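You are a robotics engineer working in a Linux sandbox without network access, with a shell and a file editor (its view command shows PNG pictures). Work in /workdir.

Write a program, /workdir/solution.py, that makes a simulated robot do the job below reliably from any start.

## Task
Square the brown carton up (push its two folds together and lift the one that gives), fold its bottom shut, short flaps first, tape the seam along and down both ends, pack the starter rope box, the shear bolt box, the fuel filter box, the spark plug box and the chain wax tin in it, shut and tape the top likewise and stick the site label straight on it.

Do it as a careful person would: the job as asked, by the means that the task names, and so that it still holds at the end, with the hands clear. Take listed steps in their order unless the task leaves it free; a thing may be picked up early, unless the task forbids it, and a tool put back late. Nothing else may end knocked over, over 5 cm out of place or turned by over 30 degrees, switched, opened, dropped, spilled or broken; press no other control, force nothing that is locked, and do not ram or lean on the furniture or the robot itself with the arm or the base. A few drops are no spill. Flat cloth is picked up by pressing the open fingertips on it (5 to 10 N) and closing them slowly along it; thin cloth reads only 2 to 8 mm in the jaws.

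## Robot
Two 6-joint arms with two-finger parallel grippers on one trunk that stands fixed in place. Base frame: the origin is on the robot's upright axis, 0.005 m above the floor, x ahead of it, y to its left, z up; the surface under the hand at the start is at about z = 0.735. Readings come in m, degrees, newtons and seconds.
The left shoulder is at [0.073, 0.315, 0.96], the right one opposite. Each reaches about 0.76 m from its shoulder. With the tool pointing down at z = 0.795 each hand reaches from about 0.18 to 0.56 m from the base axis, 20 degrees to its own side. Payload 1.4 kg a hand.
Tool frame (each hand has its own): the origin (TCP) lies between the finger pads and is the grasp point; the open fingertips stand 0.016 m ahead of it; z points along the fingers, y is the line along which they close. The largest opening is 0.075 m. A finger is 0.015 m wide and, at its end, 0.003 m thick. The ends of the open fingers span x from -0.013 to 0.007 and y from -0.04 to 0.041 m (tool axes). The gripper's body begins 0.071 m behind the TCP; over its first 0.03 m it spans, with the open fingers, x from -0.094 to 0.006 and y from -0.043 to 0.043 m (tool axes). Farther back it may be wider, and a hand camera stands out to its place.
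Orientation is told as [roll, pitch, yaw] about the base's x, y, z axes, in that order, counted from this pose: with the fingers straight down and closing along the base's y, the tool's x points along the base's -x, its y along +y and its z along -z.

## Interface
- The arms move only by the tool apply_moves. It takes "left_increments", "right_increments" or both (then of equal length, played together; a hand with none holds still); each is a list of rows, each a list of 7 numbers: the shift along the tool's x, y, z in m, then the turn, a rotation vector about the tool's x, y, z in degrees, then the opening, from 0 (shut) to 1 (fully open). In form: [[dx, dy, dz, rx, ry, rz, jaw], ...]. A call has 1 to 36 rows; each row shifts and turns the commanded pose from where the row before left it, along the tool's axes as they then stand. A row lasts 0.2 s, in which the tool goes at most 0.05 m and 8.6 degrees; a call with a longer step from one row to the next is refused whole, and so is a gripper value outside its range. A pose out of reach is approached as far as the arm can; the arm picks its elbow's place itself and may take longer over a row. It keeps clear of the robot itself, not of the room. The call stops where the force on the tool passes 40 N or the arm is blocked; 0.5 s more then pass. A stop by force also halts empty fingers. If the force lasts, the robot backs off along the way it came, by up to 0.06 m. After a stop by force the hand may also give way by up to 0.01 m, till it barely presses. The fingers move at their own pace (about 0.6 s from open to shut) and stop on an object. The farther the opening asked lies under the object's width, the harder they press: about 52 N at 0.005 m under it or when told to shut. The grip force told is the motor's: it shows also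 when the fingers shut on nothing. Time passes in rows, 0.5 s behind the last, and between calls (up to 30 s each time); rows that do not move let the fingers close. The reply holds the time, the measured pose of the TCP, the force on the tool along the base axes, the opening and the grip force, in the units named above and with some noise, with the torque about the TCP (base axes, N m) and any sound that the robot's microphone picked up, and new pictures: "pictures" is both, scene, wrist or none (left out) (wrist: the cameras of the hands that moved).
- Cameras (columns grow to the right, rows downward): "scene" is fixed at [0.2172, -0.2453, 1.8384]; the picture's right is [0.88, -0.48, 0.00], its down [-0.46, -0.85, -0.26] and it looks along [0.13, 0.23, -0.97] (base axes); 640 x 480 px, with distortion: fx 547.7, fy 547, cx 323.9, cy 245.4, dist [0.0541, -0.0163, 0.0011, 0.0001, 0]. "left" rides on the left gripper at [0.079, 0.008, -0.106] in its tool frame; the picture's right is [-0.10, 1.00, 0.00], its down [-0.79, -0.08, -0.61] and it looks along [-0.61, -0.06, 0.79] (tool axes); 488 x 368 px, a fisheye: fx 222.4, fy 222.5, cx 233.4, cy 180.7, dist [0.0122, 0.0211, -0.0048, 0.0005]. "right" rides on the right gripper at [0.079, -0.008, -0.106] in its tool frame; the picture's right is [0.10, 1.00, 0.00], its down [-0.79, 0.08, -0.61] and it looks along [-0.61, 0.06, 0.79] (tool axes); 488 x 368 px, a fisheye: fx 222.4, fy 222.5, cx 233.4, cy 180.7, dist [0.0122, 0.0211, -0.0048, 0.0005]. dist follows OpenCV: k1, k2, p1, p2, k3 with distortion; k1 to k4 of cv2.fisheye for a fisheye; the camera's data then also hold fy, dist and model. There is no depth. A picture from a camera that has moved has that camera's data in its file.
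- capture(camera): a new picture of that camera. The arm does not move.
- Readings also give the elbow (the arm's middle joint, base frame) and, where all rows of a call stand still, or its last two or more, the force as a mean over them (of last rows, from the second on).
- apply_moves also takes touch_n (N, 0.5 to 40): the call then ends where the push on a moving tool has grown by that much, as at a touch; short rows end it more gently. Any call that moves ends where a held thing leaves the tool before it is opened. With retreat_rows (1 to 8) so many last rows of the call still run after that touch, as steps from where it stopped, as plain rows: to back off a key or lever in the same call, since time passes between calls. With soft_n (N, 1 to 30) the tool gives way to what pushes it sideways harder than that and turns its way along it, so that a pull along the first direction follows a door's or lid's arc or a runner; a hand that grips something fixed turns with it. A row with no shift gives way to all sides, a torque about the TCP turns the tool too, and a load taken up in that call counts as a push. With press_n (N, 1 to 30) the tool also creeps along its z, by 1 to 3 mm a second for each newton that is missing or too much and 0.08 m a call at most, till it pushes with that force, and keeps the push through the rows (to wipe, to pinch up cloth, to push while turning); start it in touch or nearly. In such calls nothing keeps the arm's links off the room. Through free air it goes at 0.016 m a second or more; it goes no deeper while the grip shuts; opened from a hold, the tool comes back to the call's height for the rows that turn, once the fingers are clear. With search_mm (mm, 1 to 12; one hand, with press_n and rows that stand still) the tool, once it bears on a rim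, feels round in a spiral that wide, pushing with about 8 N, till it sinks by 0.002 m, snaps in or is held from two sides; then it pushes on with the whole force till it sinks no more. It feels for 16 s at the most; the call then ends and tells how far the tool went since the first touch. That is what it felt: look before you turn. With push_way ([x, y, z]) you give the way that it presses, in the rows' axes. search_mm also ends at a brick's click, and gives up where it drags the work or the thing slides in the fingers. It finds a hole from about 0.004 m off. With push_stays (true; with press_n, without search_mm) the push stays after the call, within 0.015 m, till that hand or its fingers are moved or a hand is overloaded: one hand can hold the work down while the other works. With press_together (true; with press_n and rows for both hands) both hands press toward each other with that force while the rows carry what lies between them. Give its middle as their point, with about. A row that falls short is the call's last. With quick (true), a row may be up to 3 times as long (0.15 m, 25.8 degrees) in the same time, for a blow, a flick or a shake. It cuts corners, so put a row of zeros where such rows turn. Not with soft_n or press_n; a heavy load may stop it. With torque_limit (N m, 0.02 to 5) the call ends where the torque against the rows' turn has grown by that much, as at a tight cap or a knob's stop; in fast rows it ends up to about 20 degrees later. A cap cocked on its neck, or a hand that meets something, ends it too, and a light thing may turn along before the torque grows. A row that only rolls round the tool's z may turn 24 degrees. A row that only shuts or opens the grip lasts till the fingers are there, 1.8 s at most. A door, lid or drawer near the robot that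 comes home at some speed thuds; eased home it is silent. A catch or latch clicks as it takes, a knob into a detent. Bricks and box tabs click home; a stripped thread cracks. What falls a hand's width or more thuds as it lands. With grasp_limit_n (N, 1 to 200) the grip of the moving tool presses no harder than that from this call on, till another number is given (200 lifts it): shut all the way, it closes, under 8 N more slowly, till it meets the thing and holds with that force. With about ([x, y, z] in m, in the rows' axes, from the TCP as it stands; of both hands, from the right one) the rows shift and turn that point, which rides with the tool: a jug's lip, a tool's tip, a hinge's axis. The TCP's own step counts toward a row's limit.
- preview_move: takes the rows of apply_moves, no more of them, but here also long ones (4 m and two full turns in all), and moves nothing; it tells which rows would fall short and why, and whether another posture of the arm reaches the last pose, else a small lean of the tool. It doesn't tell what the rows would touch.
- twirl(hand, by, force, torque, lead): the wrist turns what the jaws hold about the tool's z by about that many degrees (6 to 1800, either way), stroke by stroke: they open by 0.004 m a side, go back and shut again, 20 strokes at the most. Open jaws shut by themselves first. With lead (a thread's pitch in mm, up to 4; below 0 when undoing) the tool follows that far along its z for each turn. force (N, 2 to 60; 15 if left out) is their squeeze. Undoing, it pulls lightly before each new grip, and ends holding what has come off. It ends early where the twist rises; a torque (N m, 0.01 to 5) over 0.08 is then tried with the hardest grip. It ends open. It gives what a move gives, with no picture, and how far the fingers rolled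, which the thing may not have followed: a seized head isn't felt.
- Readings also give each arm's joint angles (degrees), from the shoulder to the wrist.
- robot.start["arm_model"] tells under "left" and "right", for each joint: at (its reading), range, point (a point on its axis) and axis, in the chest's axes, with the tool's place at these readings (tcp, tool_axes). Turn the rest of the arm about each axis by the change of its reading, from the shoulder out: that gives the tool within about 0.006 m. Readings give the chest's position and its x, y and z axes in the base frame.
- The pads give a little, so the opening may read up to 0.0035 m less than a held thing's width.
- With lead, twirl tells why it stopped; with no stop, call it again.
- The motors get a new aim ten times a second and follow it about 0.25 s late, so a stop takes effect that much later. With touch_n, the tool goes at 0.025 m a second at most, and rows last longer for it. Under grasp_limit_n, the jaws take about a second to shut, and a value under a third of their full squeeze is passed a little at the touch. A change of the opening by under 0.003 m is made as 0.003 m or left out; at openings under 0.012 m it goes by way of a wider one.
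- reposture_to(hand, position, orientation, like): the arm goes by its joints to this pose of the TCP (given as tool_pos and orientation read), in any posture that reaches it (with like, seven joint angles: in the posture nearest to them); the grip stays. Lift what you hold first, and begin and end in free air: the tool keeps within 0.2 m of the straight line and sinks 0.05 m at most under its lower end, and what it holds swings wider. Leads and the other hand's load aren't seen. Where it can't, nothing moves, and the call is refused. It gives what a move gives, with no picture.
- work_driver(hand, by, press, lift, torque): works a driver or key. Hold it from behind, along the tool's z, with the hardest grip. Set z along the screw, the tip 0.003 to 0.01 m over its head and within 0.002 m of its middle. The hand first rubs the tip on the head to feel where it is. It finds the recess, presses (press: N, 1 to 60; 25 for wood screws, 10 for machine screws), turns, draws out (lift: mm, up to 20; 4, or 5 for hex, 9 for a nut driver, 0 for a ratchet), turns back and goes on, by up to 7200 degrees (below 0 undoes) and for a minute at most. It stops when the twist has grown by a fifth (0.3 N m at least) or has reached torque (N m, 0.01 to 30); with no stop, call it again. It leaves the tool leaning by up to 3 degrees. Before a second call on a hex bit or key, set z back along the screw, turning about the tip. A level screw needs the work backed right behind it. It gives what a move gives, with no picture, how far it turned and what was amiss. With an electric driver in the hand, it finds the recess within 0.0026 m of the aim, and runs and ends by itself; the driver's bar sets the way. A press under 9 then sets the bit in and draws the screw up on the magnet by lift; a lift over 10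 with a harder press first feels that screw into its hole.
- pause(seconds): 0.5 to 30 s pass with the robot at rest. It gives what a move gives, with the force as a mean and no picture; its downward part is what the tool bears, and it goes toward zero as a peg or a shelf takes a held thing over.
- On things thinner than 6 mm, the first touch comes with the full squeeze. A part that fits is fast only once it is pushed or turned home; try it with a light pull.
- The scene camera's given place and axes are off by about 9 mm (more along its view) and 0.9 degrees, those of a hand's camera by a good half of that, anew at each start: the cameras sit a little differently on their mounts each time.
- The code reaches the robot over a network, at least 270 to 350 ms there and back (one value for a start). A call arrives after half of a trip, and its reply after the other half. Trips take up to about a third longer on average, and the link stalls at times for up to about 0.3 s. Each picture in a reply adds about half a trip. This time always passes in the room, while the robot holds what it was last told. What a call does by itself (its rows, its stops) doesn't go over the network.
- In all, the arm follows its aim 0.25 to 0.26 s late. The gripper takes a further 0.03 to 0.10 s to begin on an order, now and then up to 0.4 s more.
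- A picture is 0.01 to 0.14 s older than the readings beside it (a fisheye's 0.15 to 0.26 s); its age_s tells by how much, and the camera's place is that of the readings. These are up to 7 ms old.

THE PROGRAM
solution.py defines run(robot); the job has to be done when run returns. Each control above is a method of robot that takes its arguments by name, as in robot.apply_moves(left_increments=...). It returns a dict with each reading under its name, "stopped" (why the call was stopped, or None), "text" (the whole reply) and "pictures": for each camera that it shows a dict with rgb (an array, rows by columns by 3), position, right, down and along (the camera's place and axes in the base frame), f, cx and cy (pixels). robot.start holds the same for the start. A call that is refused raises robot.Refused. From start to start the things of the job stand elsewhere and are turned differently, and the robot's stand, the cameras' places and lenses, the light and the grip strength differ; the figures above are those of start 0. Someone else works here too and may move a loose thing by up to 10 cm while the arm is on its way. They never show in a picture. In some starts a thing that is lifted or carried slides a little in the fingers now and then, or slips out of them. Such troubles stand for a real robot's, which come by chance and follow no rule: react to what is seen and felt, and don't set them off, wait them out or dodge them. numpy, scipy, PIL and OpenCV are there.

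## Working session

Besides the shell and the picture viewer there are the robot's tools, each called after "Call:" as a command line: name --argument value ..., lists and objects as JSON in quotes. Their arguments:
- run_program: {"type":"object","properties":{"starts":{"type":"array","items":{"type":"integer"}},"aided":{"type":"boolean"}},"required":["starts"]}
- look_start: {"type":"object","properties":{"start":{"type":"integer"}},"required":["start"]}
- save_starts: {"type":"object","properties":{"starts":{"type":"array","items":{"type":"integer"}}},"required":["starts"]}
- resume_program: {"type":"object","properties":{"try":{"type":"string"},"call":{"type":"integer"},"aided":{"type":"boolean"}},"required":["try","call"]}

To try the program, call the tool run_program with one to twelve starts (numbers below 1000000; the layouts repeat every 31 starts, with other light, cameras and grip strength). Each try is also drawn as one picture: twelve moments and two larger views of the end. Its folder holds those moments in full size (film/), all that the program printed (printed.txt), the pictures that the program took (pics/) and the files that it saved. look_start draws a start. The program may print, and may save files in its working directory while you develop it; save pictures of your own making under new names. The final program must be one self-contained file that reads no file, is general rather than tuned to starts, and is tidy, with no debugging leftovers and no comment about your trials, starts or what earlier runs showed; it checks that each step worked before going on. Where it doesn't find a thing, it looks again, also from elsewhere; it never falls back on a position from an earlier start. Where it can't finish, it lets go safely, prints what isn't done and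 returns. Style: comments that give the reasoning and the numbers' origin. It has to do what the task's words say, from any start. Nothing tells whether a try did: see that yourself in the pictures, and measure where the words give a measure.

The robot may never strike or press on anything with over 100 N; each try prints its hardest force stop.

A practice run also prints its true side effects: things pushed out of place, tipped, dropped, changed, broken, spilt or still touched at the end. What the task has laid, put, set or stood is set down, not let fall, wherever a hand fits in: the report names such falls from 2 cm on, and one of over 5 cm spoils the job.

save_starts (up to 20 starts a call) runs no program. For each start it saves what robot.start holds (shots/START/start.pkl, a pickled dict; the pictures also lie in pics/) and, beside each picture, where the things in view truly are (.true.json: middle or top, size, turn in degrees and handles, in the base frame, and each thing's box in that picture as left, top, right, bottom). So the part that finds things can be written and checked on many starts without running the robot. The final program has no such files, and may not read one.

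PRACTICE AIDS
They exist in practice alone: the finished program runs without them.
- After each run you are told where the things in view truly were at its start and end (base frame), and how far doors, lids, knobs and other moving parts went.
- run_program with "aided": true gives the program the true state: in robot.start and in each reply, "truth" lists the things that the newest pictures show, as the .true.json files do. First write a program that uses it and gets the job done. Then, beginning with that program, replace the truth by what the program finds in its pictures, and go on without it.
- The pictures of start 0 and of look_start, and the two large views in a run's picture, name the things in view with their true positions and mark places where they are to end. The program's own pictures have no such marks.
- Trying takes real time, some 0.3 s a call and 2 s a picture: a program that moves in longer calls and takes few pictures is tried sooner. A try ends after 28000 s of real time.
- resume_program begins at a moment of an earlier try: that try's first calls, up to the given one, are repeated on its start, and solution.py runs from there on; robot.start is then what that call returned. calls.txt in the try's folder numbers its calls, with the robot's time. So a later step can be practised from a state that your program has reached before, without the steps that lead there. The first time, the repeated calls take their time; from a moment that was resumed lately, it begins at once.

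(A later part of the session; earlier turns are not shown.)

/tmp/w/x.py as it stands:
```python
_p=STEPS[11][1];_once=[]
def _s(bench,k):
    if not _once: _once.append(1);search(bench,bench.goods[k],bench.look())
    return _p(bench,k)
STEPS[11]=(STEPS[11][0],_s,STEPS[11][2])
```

```bash
cd /workdir && cat src/l_taping.py && cat /tmp/x.py
```

```text
# ---------------------------------------------------------------- taping

TAB = 0.046  # the leaflet shows the tape about this far down each end
RIPS = 11  # for the whole strip: a rip is heard for about every 3 cm, and a snap where it parts
Stroke = namedtuple("Stroke",
                    "start far_wall onto_top first_part along to_edge round_edge near_wall tab_end cut away")
# The gun's slant from the upright has to keep its side plate off the far edge, which a skew helps,
# and its blade and roll off the near one. With cost: the slants at both walls, and the skew.
GUN_TILTS = [((far - 12) / 1500 + (48 - near) / 2000, (far, near, skew))
             for far, skew in ((12, 8), (15, 11), (18, 14)) for near in (48, 43)]


def stroke_for(top, seat, far, near, skew):
    """The roller's way up the far wall, along the seam and down the near wall, where the gun is
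    tilted until the blade bites. Pushing round a corner, it would slip back; so it goes free there.
    The tape takes some 5 N to unwind, which holds the roller back by up to 2 cm."""
    def at(x, z, slant, yaw=0.0, push=(0, 0)):
        attitude = turn(Z, yaw) @ turn(X, 90) @ turn(Z, slant - 90) @ inv(seat)
        return touching(top, [x, 0, z], attitude, apply(seat, ROLLER), [push[0], 0, push[1]], None)

    wall, level = LONG / 2 + CARD + ROLLER_RADIUS, CARD + ROLLER_RADIUS - 0.002
    over = 22 + (far - 12) * 1.5
    steep = min(over - 2, 24)  # keeps the handle 2 cm from the left hand
    tab_end = [at(-wall - 0.002, -TAB, near, 7, (5, 0))] * 2
    return Stroke(
        [off(at(wall + 0.016, 0.045, over + 5, -skew), -0.1 * top[:3, 1]), at(wall + 0.016, 0, far + 6, -skew),
         at(wall + 0.014, -TAB, far + 3, -skew), at(wall - 0.002, -TAB, far, -skew),
         *[at(wall - 0.002, -TAB, far, -skew, (-6.5, 0))] * 2],
        [at(wall - 0.002, -0.025, far + 1, -skew, (-6.5, 0)), at(wall - 0.002, -0.005, far + 5, -skew, (-6, 0)),
         at(wall, 0.006, far + 8, -skew / 2), at(wall, level + 0.012, over + 6)],
        [at(0.087, level + 0.012, over + 2), at(0.086, level, over + 2),
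         *[at(0.086, level, over + 2, 0, (0, -5))] * 2],
        [at(0.055, level, steep, 0, (0, -10)), at(0.068, level, steep)],
        [at(0.055, level, steep, 0, (0, -10)), at(-0.095, level, near, 0, (0, -10))],
        [at(-0.104, level, near, 0, (0, -8)), at(-0.104, level, near)],
        [at(-wall - 0.01, level + 0.004, near, 3), at(-wall - 0.012, -0.018, near, 7),
         *[at(-wall - 0.002, -0.014, near + 4, 7, (2, 0))] * 2],  # a wall met early stands the gun up
        [at(-wall - 0.002, -0.012, near, 7, (4.5, 0)), *tab_end],
        tab_end,
        [at(-wall, -TAB, 34, 3, (5, 0)), at(-wall - 0.005, -TAB - 0.003, 22, 0, (4, 0))],
        [at(-wall - 0.005, -TAB, 22), at(-wall - 0.03, -TAB, 22), at(-wall - 0.025, 0.04, 32)])


def pressing(frame, place, yaw, pitch, force, gap=0.0):
    """The fingertips' front corners bear down on a place; they aim 3 mm under it, to be sure to touch."""
    return touching(frame, place - 0.003 * Z, hand(0 * Z, yaw, pitch), [0.006, 0, TIP], -force * Z, gap)


def shutting_paths(top):
    """The open fingers land on both long flaps, on the near half of the seam, and close as they press
    them down. The creases take some 10 N; 20 N give the table the grip to stand the gun's push."""
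    for yaw, pitch in [*itertools.product((-40, -30, -50), (40, 48)), (-30, 32)]:
        def at(angle, force, height=0.0):
            y, z = apply(turn(X, angle), [0, CARD, 0.06])[1:]
            gap = min((SHORT + 2 * y - 0.003) / cos(yaw), OPENING)
            return pressing(top, [-0.062, 0, z + height], yaw, pitch, force, gap)
        yield (abs(yaw + 40) + abs(pitch - 40)) / 5000, [
            at(48, 0, 0.05), at(48, 0), *(at(angle, (angle - 48) / 4) for angle in range(55, 91, 7)), at(90, 20)]


def steadying_paths(top):
    """A fingertip bears on the taped part of the left flap."""
    for yaw, pitch in itertools.product((-75, -60, -90, -45), (38, 48, 28)):
        def at(height, force=0):
            return pressing(top, [0.025, 0.045, CARD + height], yaw, pitch, force)
        yield (abs(yaw + 75) + abs(pitch - 38)) / 5000, [
            off(at(0.05), 0.05 * top[:3, 1]), at(0.02), at(0), at(0, 20)]


def stroke_paths(top, seat):
    return [(cost, sum(stroke_for(top, seat, *tilt), [])) for cost, tilt in GUN_TILTS]


def taping_needs(bench, height):
    top, load = shift(z=height), bench.gun.as_load(Gun.grasp(), np.eye(4))
    return [Need(bench.right, stroke_paths(top, load.seat), load),
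            Need(bench.left, list(shutting_paths(top))), Need(bench.left, list(steadying_paths(top)))]


def colours_across(view, top, line, offsets):
    """The logarithms of the colours at some distances to the left of a line, where they all show."""
    pixels = view.project(apply(top, [line + y * Y for y in offsets]))
    return np.log(sample(cv2.blur(view.rgb, (3, 3)), pixels) + 1.0)[:, sample(unhidden(view), pixels).all(0)]


def seam_is_covered(bench):
    """The tape is a much deeper brown than the card beside it, or paler where it shines."""
    views = bench.views_of(bench.carton.top[:3, 3], [bench.left], 0.3, 15)
    bench.find(bench.carton, views)
    seam = np.linspace([-0.1, 0, CARD], [0.1, 0, CARD], 11)
    blue = colours_across(views[0], bench.carton.top, seam, (-0.048, -0.012, 0.012, 0.048))[..., 2]
    deeper = blue[[0, 3]].mean(0) - blue[1:3].min(0)
    LOG('  seam', (100 * deeper).astype(int))
    return (np.abs(deeper) > 0.08).sum() >= len(deeper) / 2


def tab_is_down(bench, end, by_ear):
    """Look at an end wall from the left. If the hand cannot, the sounds have to be trusted."""
    arm, carton = bench.left, bench.carton.at(ahead(bench.carton.pose))
    tab = np.array([[end * (LONG / 2 + CARD), 0, CARD - down] for down in (0.012, 0.03)])
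    middle, across = apply(carton.top, tab.mean(0)), yaw_of(carton.pose) - 90
    blocks = bench.obstacles() + bench.other_arm(arm)
    aims = [((1 - sin(slant) * sin(pitch) + distance + abs(aside) / 400) / 100,
             Aim(hand(middle, across - end * slant, pitch) @ turn(Z, roll) @ shift(z=-distance)
                 @ turn(Y, aside) @ turn(X, -22) @ inv(arm.mount)))
            for slant, pitch, distance, roll, aside in itertools.product(
                (22, 32, 45), (45, 57, 70), (0.19, 0.25, 0.32), range(0, 360, 20), range(-40, 41, 20))]
    aim = rate(aims, lambda aim: room(arm, [aim], blocks) - 0.012).option
    if aim is None:
        LOG('  no view of end', end)
        return by_ear
    bench.travel({arm: aim})
    views = bench.look([arm])
    carton.refit(views)
    browner = colours_across(views[0], carton.top, tab, (-0.012, 0.012, 0.048)) @ [1, 0, -1]
    LOG('  tab #%d' % G.n, (100 * (browner[:2].max(0) - browner[2])).astype(int))
    return (browner[:2].max(0) - browner[2] > 0.15).all()  # the tape has about 0.5 more


def tape_seam(bench):
    """The left hand holds the flaps shut and the carton still while the right one runs the gun."""
    left, right = bench.arms
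    carton, again = bench.carton, bench.carton.taped
    needs = taping_needs(bench, carton.top[2, 3])
    if room_at(ahead(carton.pose), needs, bench.fixtures()) <= 0:
        bring(bench, LENGTHWISE, needs)
    make_way(bench, [], ahead(carton.pose), needs, bench.goods)
    blocks = bench.obstacles(carton, bench.gun)
    take_for(bench, bench.gun, lambda load: best_room(right, stroke_paths(ahead(carton.top), load.seat), blocks, load))

    def gun_tilt():
        def room_for(tilt):
            return room(right, sum(stroke_for(ahead(carton.top), right.load.seat, *tilt), []), blocks)
        return choose(GUN_TILTS, room_for, "run the tape gun")

    shut = bench.reach_for(carton, lambda: {
        left: choose_path(left, shutting_paths(ahead(carton.top)), blocks, "hold the flaps shut"),
        right: stroke_for(ahead(carton.top), right.load.seat, *gun_tilt()).start})[left]
    gauge(bench, right)
    top, tilt = ahead(carton.top), gun_tilt()
    steady = choose_path(left, steadying_paths(top), blocks, "hold the carton")

    def roll(part, feel=0 * Z, dodges=(), leeway=0.015):
        """Do a part of the stroke. Where it ends against the carton, that tells its place. If it ends
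        too high or low, the roller has met an edge, and the part is done again a little aside."""
        nonlocal top
        heard = bench.move({right: getattr(stroke_for(top, right.load.seat, *tilt), part)}, speed=0.045)["heard"]
        LOG('  ', part, heard.count("rip"), "snap" in heard, STATE(bench, [right]), LAT())
        if dodges and not -0.015 < right.miss[2] < leeway:
            top = top @ shift(dodges[0])
            return heard + roll(part, feel, dodges[1:], leeway)
        if norm(right.miss) > 0.04:
            raise Failed("the tape gun is held up")
        top = top @ shift(*feel * (right.miss @ top[:3, :3]))
        return heard

    bench.move({left: shut}, speed=0.05, grasp_limit_n=200)
    LOG('   shut', tilt, STATE(bench, [left]), TRUE())
    top = shift(*left.miss[:2] * (not again)) @ top  # by the flaps it drags the carton along
    first = roll("start", X, [0.012]) + roll("far_wall")
    middle = roll("onto_top", Z, [-0.012]) + roll("first_part")
    if "rip" not in middle:
        raise Failed("the tape has not caught on the carton")
    carton.become(carton.shut())
    # The roller holds the flaps while the left hand gets out of its way and comes down behind it.
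    way_out = [(0, 0, 0), (-0.005, 0, 0.013), (-0.015, 0.1, 0.02)]
    bench.move({left: [*(off(shut[-1], top[:3, :3] @ way) for way in way_out), steady[0]]})
    middle += roll("along")
    bench.move({left: steady}, speed=0.06)
    middle += roll("to_edge") + roll("round_edge", X, [-0.012] * 2, 0.003)
    last = roll("near_wall", X)
    if (first + middle + last).count("rip") < RIPS:  # the tab is still short
        top = top @ shift(z=-0.012)
        last += roll("tab_end")
    last += roll("cut") + roll("away")
    bench.move({left: steady[::-1]})
    aside = Aim(right.links(right.joints - [20, 10, 0, 0, 0, 0])[-1])  # or the gun would hide the near wall
    if room(right, [aside], bench.obstacles()) > 0:
        bench.move({right: [aside]})
    if not seam_is_covered(bench):
        raise Failed("a part of the seam is bare")
    if "snap" in middle or "snap" not in last:
        raise Failed("the tape has not run from end to end in one piece")
    # Rips are a rough measure: too few of them are worth a second strip, and then the sight decides.
    by_ear = first.count("rip") >= 2 and (first + middle + last).count("rip") >= RIPS - 1
    if not (by_ear or again):
        raise Failed("the strip of tape sounded short")
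    if not all(tab_is_down(bench, end, by_ear) for end in (1, -1)):
        raise Failed("the tape does not go down both ends")


def lay_gun_down(bench, anywhere):
    """Back to where it lay, give or take a little; for the time being, another place will do."""
    gun, carton = bench.gun, bench.carton
    places = [(np.hypot(x, y) / 5, gun.home @ shift(x, y)) for x, y in itertools.product((0, -0.015, 0.015), repeat=2)]
    load = gun.as_load(gun.grasp(), np.eye(4))
    homeward = swept_by(gun.arm, lowering(gun.home, load), load)
    if anywhere:
        places += [(cost + AMPLE, pose) for cost, pose in parking_places(bench, gun)]
    elif distance_to(homeward, balls_on(carton.blocks())) < -0.004:
        bring(bench, LENGTHWISE, [], label_needs(bench, carton.top[2, 3]), homeward)
    put(bench, gun, places)
    astray = change_of(gun.home, gun.pose)
    if not anywhere and (norm(astray[:3]) > 0.033 or norm(astray[3:]) > 18):  # well inside 5 cm and 30 degrees
        raise Failed("the tape gun is not back in its place")
import sys
_m1=Rig.move
def _m2(s,paths,speed=.12,rest=0,**k):
    f=sys._getframe(1);part=f.f_locals.get('part') if f.f_code.co_name=='roll' else None
    def rec(tag):
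        s.look([s.right]);LOG('REC',tag,G.n,LAT(),(s.right.miss*1e3).round(1))
    if part=='along': rec('pre_along')
    if part=='start':
        p=paths[s.right];_m1(s,{s.right:p[:3]},speed);rec('behind');paths={s.right:p[3:]}
    r=_m1(s,paths,speed,rest,**k)
    if part in('start','onto_top','to_edge','round_edge','near_wall'): rec(part)
    if f.f_code.co_name=='tape_seam' and 'grasp_limit_n' in k: rec('shut')
    return r
Rig.move=_m2
```

```bash
cd /workdir && cat src/e_sight.py && cat dev/env.py
```

```text
# ---------------------------------------------------------------- finding things in pictures

# Colours with the table taken as neutral grey of brightness 1: the hue and how far it may be off,
# the least and greatest saturation, and the least brightness.
COLOURS = {"card": (31, 7, 0.25, 0.6, 0.35), "roll": (24, 14, 0.45, 1, 0.45),
           "blue": (220, 20, 0.22, 1, 0.6), "red": (0, 11, 0.28, 1, 0.5),
           "green": (124, 30, 0.22, 1, 0.4), "yellow": (47, 8, 0.36, 1, 0.6),
           "orange": (20, 7, 0.36, 1, 0.6), "handle": (0, 15, 0.22, 1, 0.45),
           "white": (0, 360, -1, 0.16, 1.3), "table": (0, 360, -1, 0.09, 0.62)}


def ramp(value, width):
    return np.clip(value / width, -1, 1)


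def sample(image, pixels):
    """An image's values at pixels of any shape; zero outside."""
    grid = np.float32(pixels).reshape(len(pixels), -1, 2)
    values = cv2.remap(image, grid, None, cv2.INTER_LINEAR)
    return values.reshape(pixels.shape[:-1] + image.shape[2:])


def rims(faces, count=6):
    """Points round each face, close enough together for a fisheye's bent lines."""
    shares = (np.arange(count) / count)[:, None]
    points = faces[:, :, None] + (np.roll(faces, -1, 1) - faces)[:, :, None] * shares
    return points.reshape(len(faces), 4 * count, 3)


def silhouette(view, faces):
    mask = np.zeros(view.rgb.shape[:2], np.uint8)
    points = apply(view.inverse, rims(faces))
    points = points[points[..., 2].max(1) > 0]
    # The part of a face that is behind the camera is cut off, by drawing it toward the foremost point.
    foremost = np.take_along_axis(points, points[..., 2:].argmax(1)[:, None], 1)
    behind = np.minimum(points[..., 2:], 0)
    for outline in view.pixels(points + (foremost - points) * behind / (behind - foremost[..., 2:])):
        cv2.fillPoly(mask, [np.int32(outline * 16)], 1, shift=4)
    return mask


def unhidden(view):
    """1 where a picture shows the room, 0 where it shows the robot, a load or the lens's rim."""
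    rows, columns = view.rgb.shape[:2]
    hidden = np.uint8(norm(np.dstack(np.meshgrid(range(columns), range(rows))) - view.centre)
                      > 1.08 * view.focal[0])
    for arm, (_, gap) in view.states.items():
        frames = arm.links(view.joints(arm))
        wedge = np.array([[a[i - 1], a[i], b[i], b[i - 1]] for a, b in zip(FINGER, FINGER[1:])
                          for i in range(4)]) + gap / 2 * Y
        hidden |= silhouette(view, apply(frames[-1], np.vstack([wedge, wedge * [1, -1, 1], PALM])))
        balls = moved(view.inverse, body_balls(frames))
        for ball in balls[(balls[:, 3] > 0.01) & (balls[:, 2] > balls[:, 3])]:
            size = view.focal[0] * np.arcsin(ball[3] / norm(ball[:3]))
            cv2.circle(hidden, np.int32(view.pixels(ball[:3])).tolist(), int(size), 1, -1)
    for arm, load in view.loads.items():
        for pose, half in load.blocks:
            hidden |= silhouette(view, apply(arm.links(view.joints(arm))[-1] @ pose, CUBE * half))
    return 1 - cv2.dilate(hidden, np.ones((9, 9)))


def balance(views):
    """Learn the table's colour in one camera: the bluish grey among all that is seen at its height."""
    ground = np.mgrid[0.3:0.62:0.01, -0.45:0.45:0.01, 0:1].reshape(3, -1).T
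    shown = np.vstack([sample(view.rgb * unhidden(view)[..., None], view.project(ground))
                       for view in views]).astype(float)
    shown = shown[shown.min(1) > 50]
    warmth = (shown[:, 0] - shown[:, 2]) / shown.sum(1)
    low, high = np.percentile(warmth, [8, 40])
    return np.median(shown[(warmth > low) & (warmth < high)], axis=0)


def prepare(view):
    if not view.maps:
        balanced = np.float32(view.rgb / view.arm.grey)
        # Overexposed, white loses the light's tint, and a warm colour some of its red: such pixels
        # count for any colour that they may have had.
        glaring = view.rgb.min(-1) > max(225, view.arm.grey.min() + 15)
        balanced[glaring] = 1.6
        warm = (view.rgb[..., 0] > 250) & (balanced[..., 2] < 0.88 * balanced[..., 0])
        view.maps["hsv"] = np.array([
            cv2.cvtColor(balanced * (1 + np.float32(lost * warm[..., None] * X)), cv2.COLOR_RGB2HSV)
            for lost in ((0, 0.15, 0.35) if warm.sum() > 100 else (0,))])
        view.maps["unhidden"] = unhidden(view)


def evidence(view, colour):
    """For each pixel: 1 if it has the colour, -1 if not, 0 if that can't be told."""
    prepare(view)
    if colour == "gun":
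        return np.maximum(evidence(view, "handle"), evidence(view, "roll"))
    if colour not in view.maps:
        hue, saturation, value = np.moveaxis(view.maps["hsv"], -1, 0)
        middle, off, least, most, bright = COLOURS[colour]
        found = np.min([ramp(off - np.abs(wrap(hue - middle)), 3), ramp(value - bright, 0.15),
                        ramp(saturation - least, 0.1)], axis=0)
        pale = ramp(most + 0.04 * (most == 1) - saturation, 0.04)
        # What is too deep a brown for card may be tape on it as well as the roll beside it.
        found = np.minimum(found, np.maximum(pale, 0) if colour == "card" else pale).max(0)
        # Closing wipes out print and slits.
        found = cv2.morphologyEx(np.float32(found), cv2.MORPH_CLOSE, np.ones((5, 5)))
        view.maps[colour] = found * view.maps["unhidden"]
    return view.maps[colour]


def coloured(views, colour, faces, but=CUBE[:0]):
    """Whether some faces show a colour, from -1 to 1, where some others would not cover them."""
    said = np.concatenate([evidence(view, colour)[silhouette(view, faces) > silhouette(view, but)]
                           for view in views])
    return said.sum() / (np.abs(said).sum() + 30)


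# The ground plan on which things are looked for: somewhat more than the arms can reach.
CELL = 0.005
GROUND = np.dstack(np.mgrid[0.05:0.95:CELL, -0.85:0.85:CELL])


def from_above(views, colour, height):
    """What the views say of a colour on a level plane; only what lies in it shows alike in all."""
    plane = np.dstack([GROUND, np.full(GROUND.shape[:2], height)])
    said = np.array([sample(evidence(view, colour), view.project(plane))
                     / norm(plane - view.pose[:3, 3]) ** 2 for view in views])
    return np.float32(said.sum(0) / (np.abs(said).sum(0) + 0.3))


def likely_places(plan, faces, yaws):
    """(score, x, y, yaw) for each yaw, best first: where the faces, seen from above, lie on the
    colour and have none of it round them."""
    reach = int(norm(faces[..., :2]).max() / CELL) + 4
    places = []
    for yaw in yaws:
        inside = np.zeros((2 * reach + 1,) * 2, np.float32)
        for face in apply(turn(Z, yaw), faces):
            cv2.fillPoly(inside, [np.int32((face[:, 1::-1] / CELL + reach) * 16)], 1, shift=4)
        around = cv2.dilate(inside, np.ones((7, 7))) - inside
        score = cv2.filter2D(plan, -1, inside / inside.sum() - around / around.sum(),
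                             borderType=cv2.BORDER_CONSTANT) / 2
        places.append((score.max(), *GROUND.reshape(-1, 2)[score.argmax()], yaw))
    return sorted(places, reverse=True)


def covering(views, colour, faces, x, y, yaw):
    """Shift and turn some faces from a rough place until they cover the most of a colour."""
    def uncovered(v):
        return -sum(evidence(view, colour)[silhouette(view, apply(placed(v[0], v[1], 0, v[2]), faces)) > 0].sum()
                    for view in views)

    simplex = [x, y, yaw] + np.eye(4, 3) * [0.04, 0.04, 15]
    return minimize(uncovered, simplex[-1], method="Nelder-Mead",
                    options={"initial_simplex": simplex, "maxfev": 50}).x


def outline_misses(view, colour, faces, reach, in_sight):
    """Along a model's outline: which of its rim points show, their outward normals and lengths in
    the picture, and how far out (in pixels; nan if nowhere near) the colour ends there."""
    ends = view.project(rims(faces, 12))
    middles = ends[:, 1::2].reshape(-1, 2)
    along = (np.roll(ends[:, ::2], -1, 1) - ends[:, ::2]).reshape(-1, 2)
    normals = unit(along[:, ::-1] * [1, -1])
    mask = np.float32(cv2.morphologyEx(silhouette(view, faces), cv2.MORPH_CLOSE, np.ones((9, 9))))
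    sides = sample(mask, middles - 1.5 * normals) - sample(mask, middles + 1.5 * normals)
    shows = np.flatnonzero((np.abs(sides) > 0.6) & (sample(in_sight, middles) > 0))
    if not len(shows):
        return shows, np.zeros((0, 2)), np.zeros(0), np.zeros(0)
    normals = normals[shows] * np.sign(sides[shows, None])
    steps = np.arange(-reach - 3, reach + 3.1, 0.5)
    profile = sample(evidence(view, colour), middles[shows, None] + steps[:, None] * normals[:, None])
    runs = cv2.blur(profile, (5, 1))
    inner, outer = runs[:, 3:-9], -runs[:, 9:-3]
    edge = (inner + outer) * (np.minimum(inner, outer) > 0.25)
    best = (edge * (1 - 0.25 * (steps[6:-6] / max(reach, 8)) ** 2)).argmax(1)
    misses = np.where(edge.max(1) > 0, steps[6:-6][best], np.nan)
    return shows, normals, np.minimum(norm(along[shows]), 25), misses


Fit = namedtuple("Fit", "values match shown doubt")
# How far from the outline, in pixels, the edges are sought in each round of a fit.
FROM_AFAR = (30, 25, 20, 14, 10, 7, 5, 4, 3, 3)


def unscreened(view, point, blocks):
    """1 where a picture shows neither the robot nor one of the blocks that are nearer than a point."""
    prepare(view)
    mask, eye = view.maps["unhidden"], view.pose[:3, 3]
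    for pose, half in blocks:
        if norm(pose[:3, 3] - eye) < norm(point - eye):
            mask = mask & ~silhouette(view, apply(pose, CUBE * half))
    return mask


def fit(views, model, values, doubt, reaches=FROM_AFAR[3:], screens=()):
    """Adjust a model's values until its outlines lie on the colours' edges in all the views.

    model(values) gives {colour: faces}. match is the share of the outline that lies within two
    pixels of an edge, shown the outline's length in pixels, doubt what is left of the first doubt.
    """
    first, doubt = np.array(values, float), np.array(doubt, float)
    values = first.copy()
    middle = np.vstack(list(model(values).values())).mean((0, 1))
    sights = [unscreened(view, middle, screens) for view in views]
    for reach in reaches:
        parts = model(values)
        varied = [model(values + change) for change in np.diag(doubt * 1e-3)]
        normal, slope = np.eye(len(values)), (first - values) / doubt
        matched = shown = 0.0
        for colour, faces in parts.items():
            points = np.array([rims(each[colour], 12)[:, 1::2].reshape(-1, 3)
                               for each in [parts] + varied])
            for view, in_sight in zip(views, sights):
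                shows, normals, lengths, misses = outline_misses(view, colour, faces, max(reach, 6), in_sight)
                pixels = view.project(points[:, shows])
                effect = ((pixels[1:] - pixels[0]) * normals).sum(-1) / 1e-3
                # About every 20 pixels of outline count as one measurement good to a pixel; close
                # by, where a pixel is under 1.5 mm, that is the unit instead.
                size = np.maximum(0.0015 * view.focal[0] / norm(points[0, shows] - view.pose[:3, 3]), 1)
                lengths = lengths / size
                weights = np.nan_to_num(lengths / 20 / (size ** 2 + (2.5 * misses / reach) ** 2))
                normal += effect * weights @ effect.T
                slope += effect @ (weights * np.nan_to_num(misses))
                matched += lengths[np.abs(misses) <= 2 * size].sum()
                shown += lengths.sum()
        values += np.linalg.solve(normal, slope) * doubt
    return Fit(values, matched / max(shown, 1), shown, np.sqrt(np.diag(inv(normal))) * doubt)
# exec'd by offline scripts: loads src + helpers
import sys,glob,pickle,time,os,json
sys.path.insert(0,'/workdir/dev')
for _f in sorted(glob.glob('/workdir/src/*.py')): exec(compile(open(_f).read(),_f,'exec'))
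from tr import truth,start
from mont import mont
np.set_printoptions(precision=3,suppress=True,linewidth=200)
def load_survey(s,cal=True):
    d=glob.glob('/workdir/runs/042_start%d'%s)[0];st,A=pickle.load(open(d+'/survey.pkl','rb'));arms={}
    for n,a in A.items():
        arms[n]=Arm(n,start(s));arms[n].__dict__.update({k:x for k,x in a.items() if k!='shoulder'})
    views=[]
    for x in st:
        v=View.__new__(View);v.__dict__.update(x);v.arm=arms[x['arm']];v.states={arms[n]:q for n,q in x['states'].items()};v.loads={};views.append(v)
    arms=list(arms.values())
    if cal:
        for a,(z,m,sh,cl) in zip(arms,pickle.load(open(d+'/cal.pkl','rb'))): a.zero_error=z;a.mount=m;a.shoulder=shift(*sh-.74*Z);a.cloud=cl-.74*Z
    for v in views: v.place()
    for a in arms: a.grey=balance([v for v in views if v.arm is a])
    return views,arms,d
def drawpoly(im,v,P,col,k=1,closed=True):
    P=np.asarray(P,float);Q=np.vstack([np.linspace(a,b,8) for a,b in zip(P,np.roll(P,-1,0))]);uv=v.pixels(apply(inv(v.pose),Q))
    cv2.polylines(im,[np.int32(((uv+.5)*k-.5)*16)],True,col,1,cv2.LINE_AA,4)
def big(v,k): return cv2.resize(v.rgb[...,::-1],None,fx=k,fy=k,interpolation=cv2.INTER_CUBIC)

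def outline(im,v,faces,col=(255,0,255)):
    cv2.drawContours(im,cv2.findContours(silhouette(v,faces),cv2.RETR_LIST,cv2.CHAIN_APPROX_NONE)[0],-1,col,1)
class FakeRobot:
    class Refused(Exception): pass
    def __init__(s,n): s.start=start(n)
def replay_survey(s):
    views,arms,d=load_survey(s,False);b=Bench(FakeRobot(s));b.left,b.right=b.arms=arms;it=iter(views)
    for v in views:v.maps={}
    b.swing=lambda *a,**k:None;b.look=lambda *a:[next(it),next(it)]
    b.survey();del b.swing,b.look;return b,views
def fake_bench(s):
    f='/workdir/dev/benches/%d.pkl'%s
    if os.path.exists(f):
        b=Bench(FakeRobot(s));thaw(b,f);return b
    b=Bench(FakeRobot(s));T=truth(s);z0=[t for t in T.values() if 'box' in t['name']][0]['foot_top_z'][0]
    for a in b.arms: a.shoulder=Chain(a.side,z0).shoulder;a.aim=Aim(a.links(SURVEY[-1])[-1],0);a.gap=0
    I=T['brown carton inside'];b.carton.pose=placed(*I['top'][:2],0,I['yaw'])@shift(.075,.045)
    for t in b.things[2:]:
        n=[k for k in T if k.endswith(t.name)]
        if n: t.pose=placed(*T[n[0]]['centre'][:2],t.height,T[n[0]]['yaw']+90*(t is b.label))
    return b
exec(open('/workdir/dev/freeze.py').read())
def LOG(*a): pass
def DBG(*a): pass
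def STATE(*a): return ""
CFG={}
def dry(b,verbose=False):
    "make a bench run without a robot: moves succeed at once, things are where expected"
    global gauge,fit,coloured,colours_across
    b.rows=0
    for t in b.loose:
        if t.arm is None: t.arm=b.right if t is b.gun or t.round else b.left
    def call(control,**k):
        b.rows+=max([len(v) for n,v in k.items() if n.endswith('increments')]+[0])+4;G.n+=1
        for a in b.arms:
            q=a.joints_for(shift(*.02*unit(a.aim.force)*(norm(a.aim.force)>18))@a.aim.pose)[0];a.read_joints=q-a.zero_error-a.strain(q,a.aim)[1]
            if a.aim.gap>0 or not a.load.blocks: a.gap=a.aim.gap
            if 'grasp_limit_n' in k and a.name+'_increments' in k and a.aim.gap==0:
                t=min([t for t in b.things if t.pose is not None],key=lambda t:distance_to(t.blocks(),np.r_[a.tip,0][None]));a.gap=getattr(t,'width',.003)
        return {'stopped':None,'heard':''}
    def move(paths,speed=.12,rest=0,**k):
        r=Rig.move(b,paths,speed,rest,**k);G.n-=1;b.rows-=4;call('',**k,**{a.name+'_increments':[] for a in paths});f=sys._getframe(1)
        return dict(r,heard='rip rip'+' snap'*('cut' in (f.f_locals.get('part'),f.f_back.f_locals.get('part'))))
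    b.move=move;b.call=call;b.look=lambda *a:[None]
    Thing.refit=lambda *a,**k:True;Thing.best_fit=lambda t,*a:Fit(np.r_[t.pose[:2,3],yaw_of(t.pose),getattr(t,'corner',0),getattr(t,'flaps',np.zeros(8))[:4]],1,999,1);gauge=lambda *a:None;coloured=lambda *a:-1;colours_across=lambda v,t,l,o:np.array([[[0,0,abs(y)*20]]*2 for y in o]);fit=lambda *a:Fit(np.zeros(4),1,999,0)
    return b
def load_views(run,*ns,state=None):
    d=glob.glob('/workdir/runs/%03d_start%s'%tuple(map(int,run.split('_'))))[0];b=Bench(FakeRobot(0));thaw(b,d+'/'+state+'.pkl' if state else sorted(glob.glob(d+'/state*.pkl'))[-1]);arms={a.name:a for a in b.arms};out=[]
    for n in ns:
        for f in sorted(glob.glob(d+'/views/%03d_[lr]*.pkl'%n)):
            x=pickle.load(open(f,'rb'));v=View.__new__(View);v.__dict__.update(x);v.arm=arms[x['arm']];v.states={arms[k]:q for k,q in x['states'].items()};v.loads={arms[k]:Load(None,*q) for k,q in x.get('loads',{}).items()};v.place();out.append(v)
    return b,out
def topview(b,extra=(),k=330):
    im=np.full((int(.95*k),int(1.6*k),3),40,np.uint8)
    def px(P): P=np.asarray(P);return np.int32(np.c_[(.85-P[:,1])*k,(.95-P[:,0])*k])
    def hull(bl): return cv2.convexHull(px(apply(bl[0],np.array(list(itertools.product((-1,1),repeat=3)))*bl[1])))
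    if b.table is not None: cv2.fillPoly(im,[px(apply(b.table,TABLE_TOP[0]))],(110,110,110))
    C=dict(white=(230,230,230),card=(100,150,190),gun=(60,60,220),blue=(255,80,0),red=(0,0,255),green=(0,200,0),yellow=(0,230,230),orange=(0,130,255))
    for t in b.things:
        for bl in t.blocks(): cv2.fillPoly(im,[hull(bl)],C[t.colour])
    for bl in list(extra)+CHEST: cv2.polylines(im,[hull(bl)],True,(255,0,255),1)
    return im
def state(run,k):
    d=glob.glob('/workdir/runs/%03d_start%s'%tuple(map(int,run.split('_'))))[0];b=Bench(FakeRobot(0));thaw(b,d+('/state%02d.pkl'%k if k!='f' else '/fail.pkl'));return b
def watch(b):
    "dry bench that prints the least distance between the arms in two-handed moves"
    m=b.move
    def mv(paths,speed=.12,**k):
        if speed<.2 and max(map(len,paths.values()))>1:
            P={a:paths.get(a,[a.aim]) for a in b.arms};n=max(map(len,P.values()));d=[]
            for i in range(n):
                l,r=(P[a][min(i,len(P[a])-1)] for a in b.arms);A,B=(arm_balls(a.links(a.joints_for(x.pose)[0]),x.gap or 0,a.load) for a,x in zip(b.arms,(l,r)))
                d.append((norm(A[:,None,:3]-B[:,:3])-A[:,3:]-B[:,3]).min())
            if min(d)<.005: print('   arms apart',np.round(np.array(d)*1e3).astype(int))
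        return m(paths,speed,**k)
    b.move=mv;return b
def TRUE(*a): return ""
class G: n=0;seen={};truth={}
def INSIDE(*a): return ""
def apart(b,l,r,ld=Load(),who=False):
    A,B=(arm_balls(a.links(a.joints_for(x.pose)[0]),x.gap or 0,L) for a,x,L in zip(b.arms,(l,r),(Load(),ld)));D=norm(A[:,None,:3]-B[:,:3])-A[:,3:]-B[:,3]
    i,j=np.unravel_index(D.argmin(),D.shape)
    return (int(D.min()*1e3),A[i,3],B[j,3]) if who else int(D.min()*1e3)
def scene_px(p,P):
    R=np.array([p['right'],p['down'],p['along']]);q=(np.asarray(P,float)-p['position'])@R.T;u=q[...,:2]/q[...,2:];r=np.minimum((u**2).sum(-1,keepdims=True),1)
    return u*(1+p['dist'][0]*r+p['dist'][1]*r*r)*[p['f'],p['fy']]+[p['cx'],p['cy']]
def scene_overlay(s,b):
    p=start(s)['pictures']['scene'];im=np.ascontiguousarray(p['rgb'][...,::-1]);z=(.96-b.left.shoulder[2,3])*Z
    for F in (apply(b.table,TABLE_TOP),apply(b.leaflet.pose,LEAFLET_SHEET)): cv2.polylines(im,[np.int32(scene_px(p,rims(F)[0]+z))],True,(255,0,255),2)
    return im
def sent(a,x):
    q=a.joints_for(x.pose)[0];return x._replace(pose=a.links(q+GIVE*a.torques(a.links(q),apply(x.pose,x.at),x.force))[-1])
def pic_views(b,run,n):
    "views rebuilt from the pictures of an unaided run; b from an aided run of the same start"
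    import json
    d='/workdir/runs/%03d_start%s/pics/'%tuple(map(int,run.split('_')));P={}
    for a in b.arms:
        f=d+'%03d_%s'%(n,a.name)
        if os.path.exists(f+'.png'):
            p=json.load(open(f+'.json'));p['rgb']=cv2.imread(f+'.png')[...,::-1];P[a]=p
            m0=Arm(a.name,start(0)).mount
            a.read_joints=Chain(a.side).joints_for(camera_pose(p)@inv(m0))[0];a.aim=Aim(a.links(a.read_joints)[-1],.04);a.aim=Aim(a.pose,.04);a.gap=.04
    return [View(p,a,b.arms) for a,p in P.items()]
def LAT(*a): return ""
```

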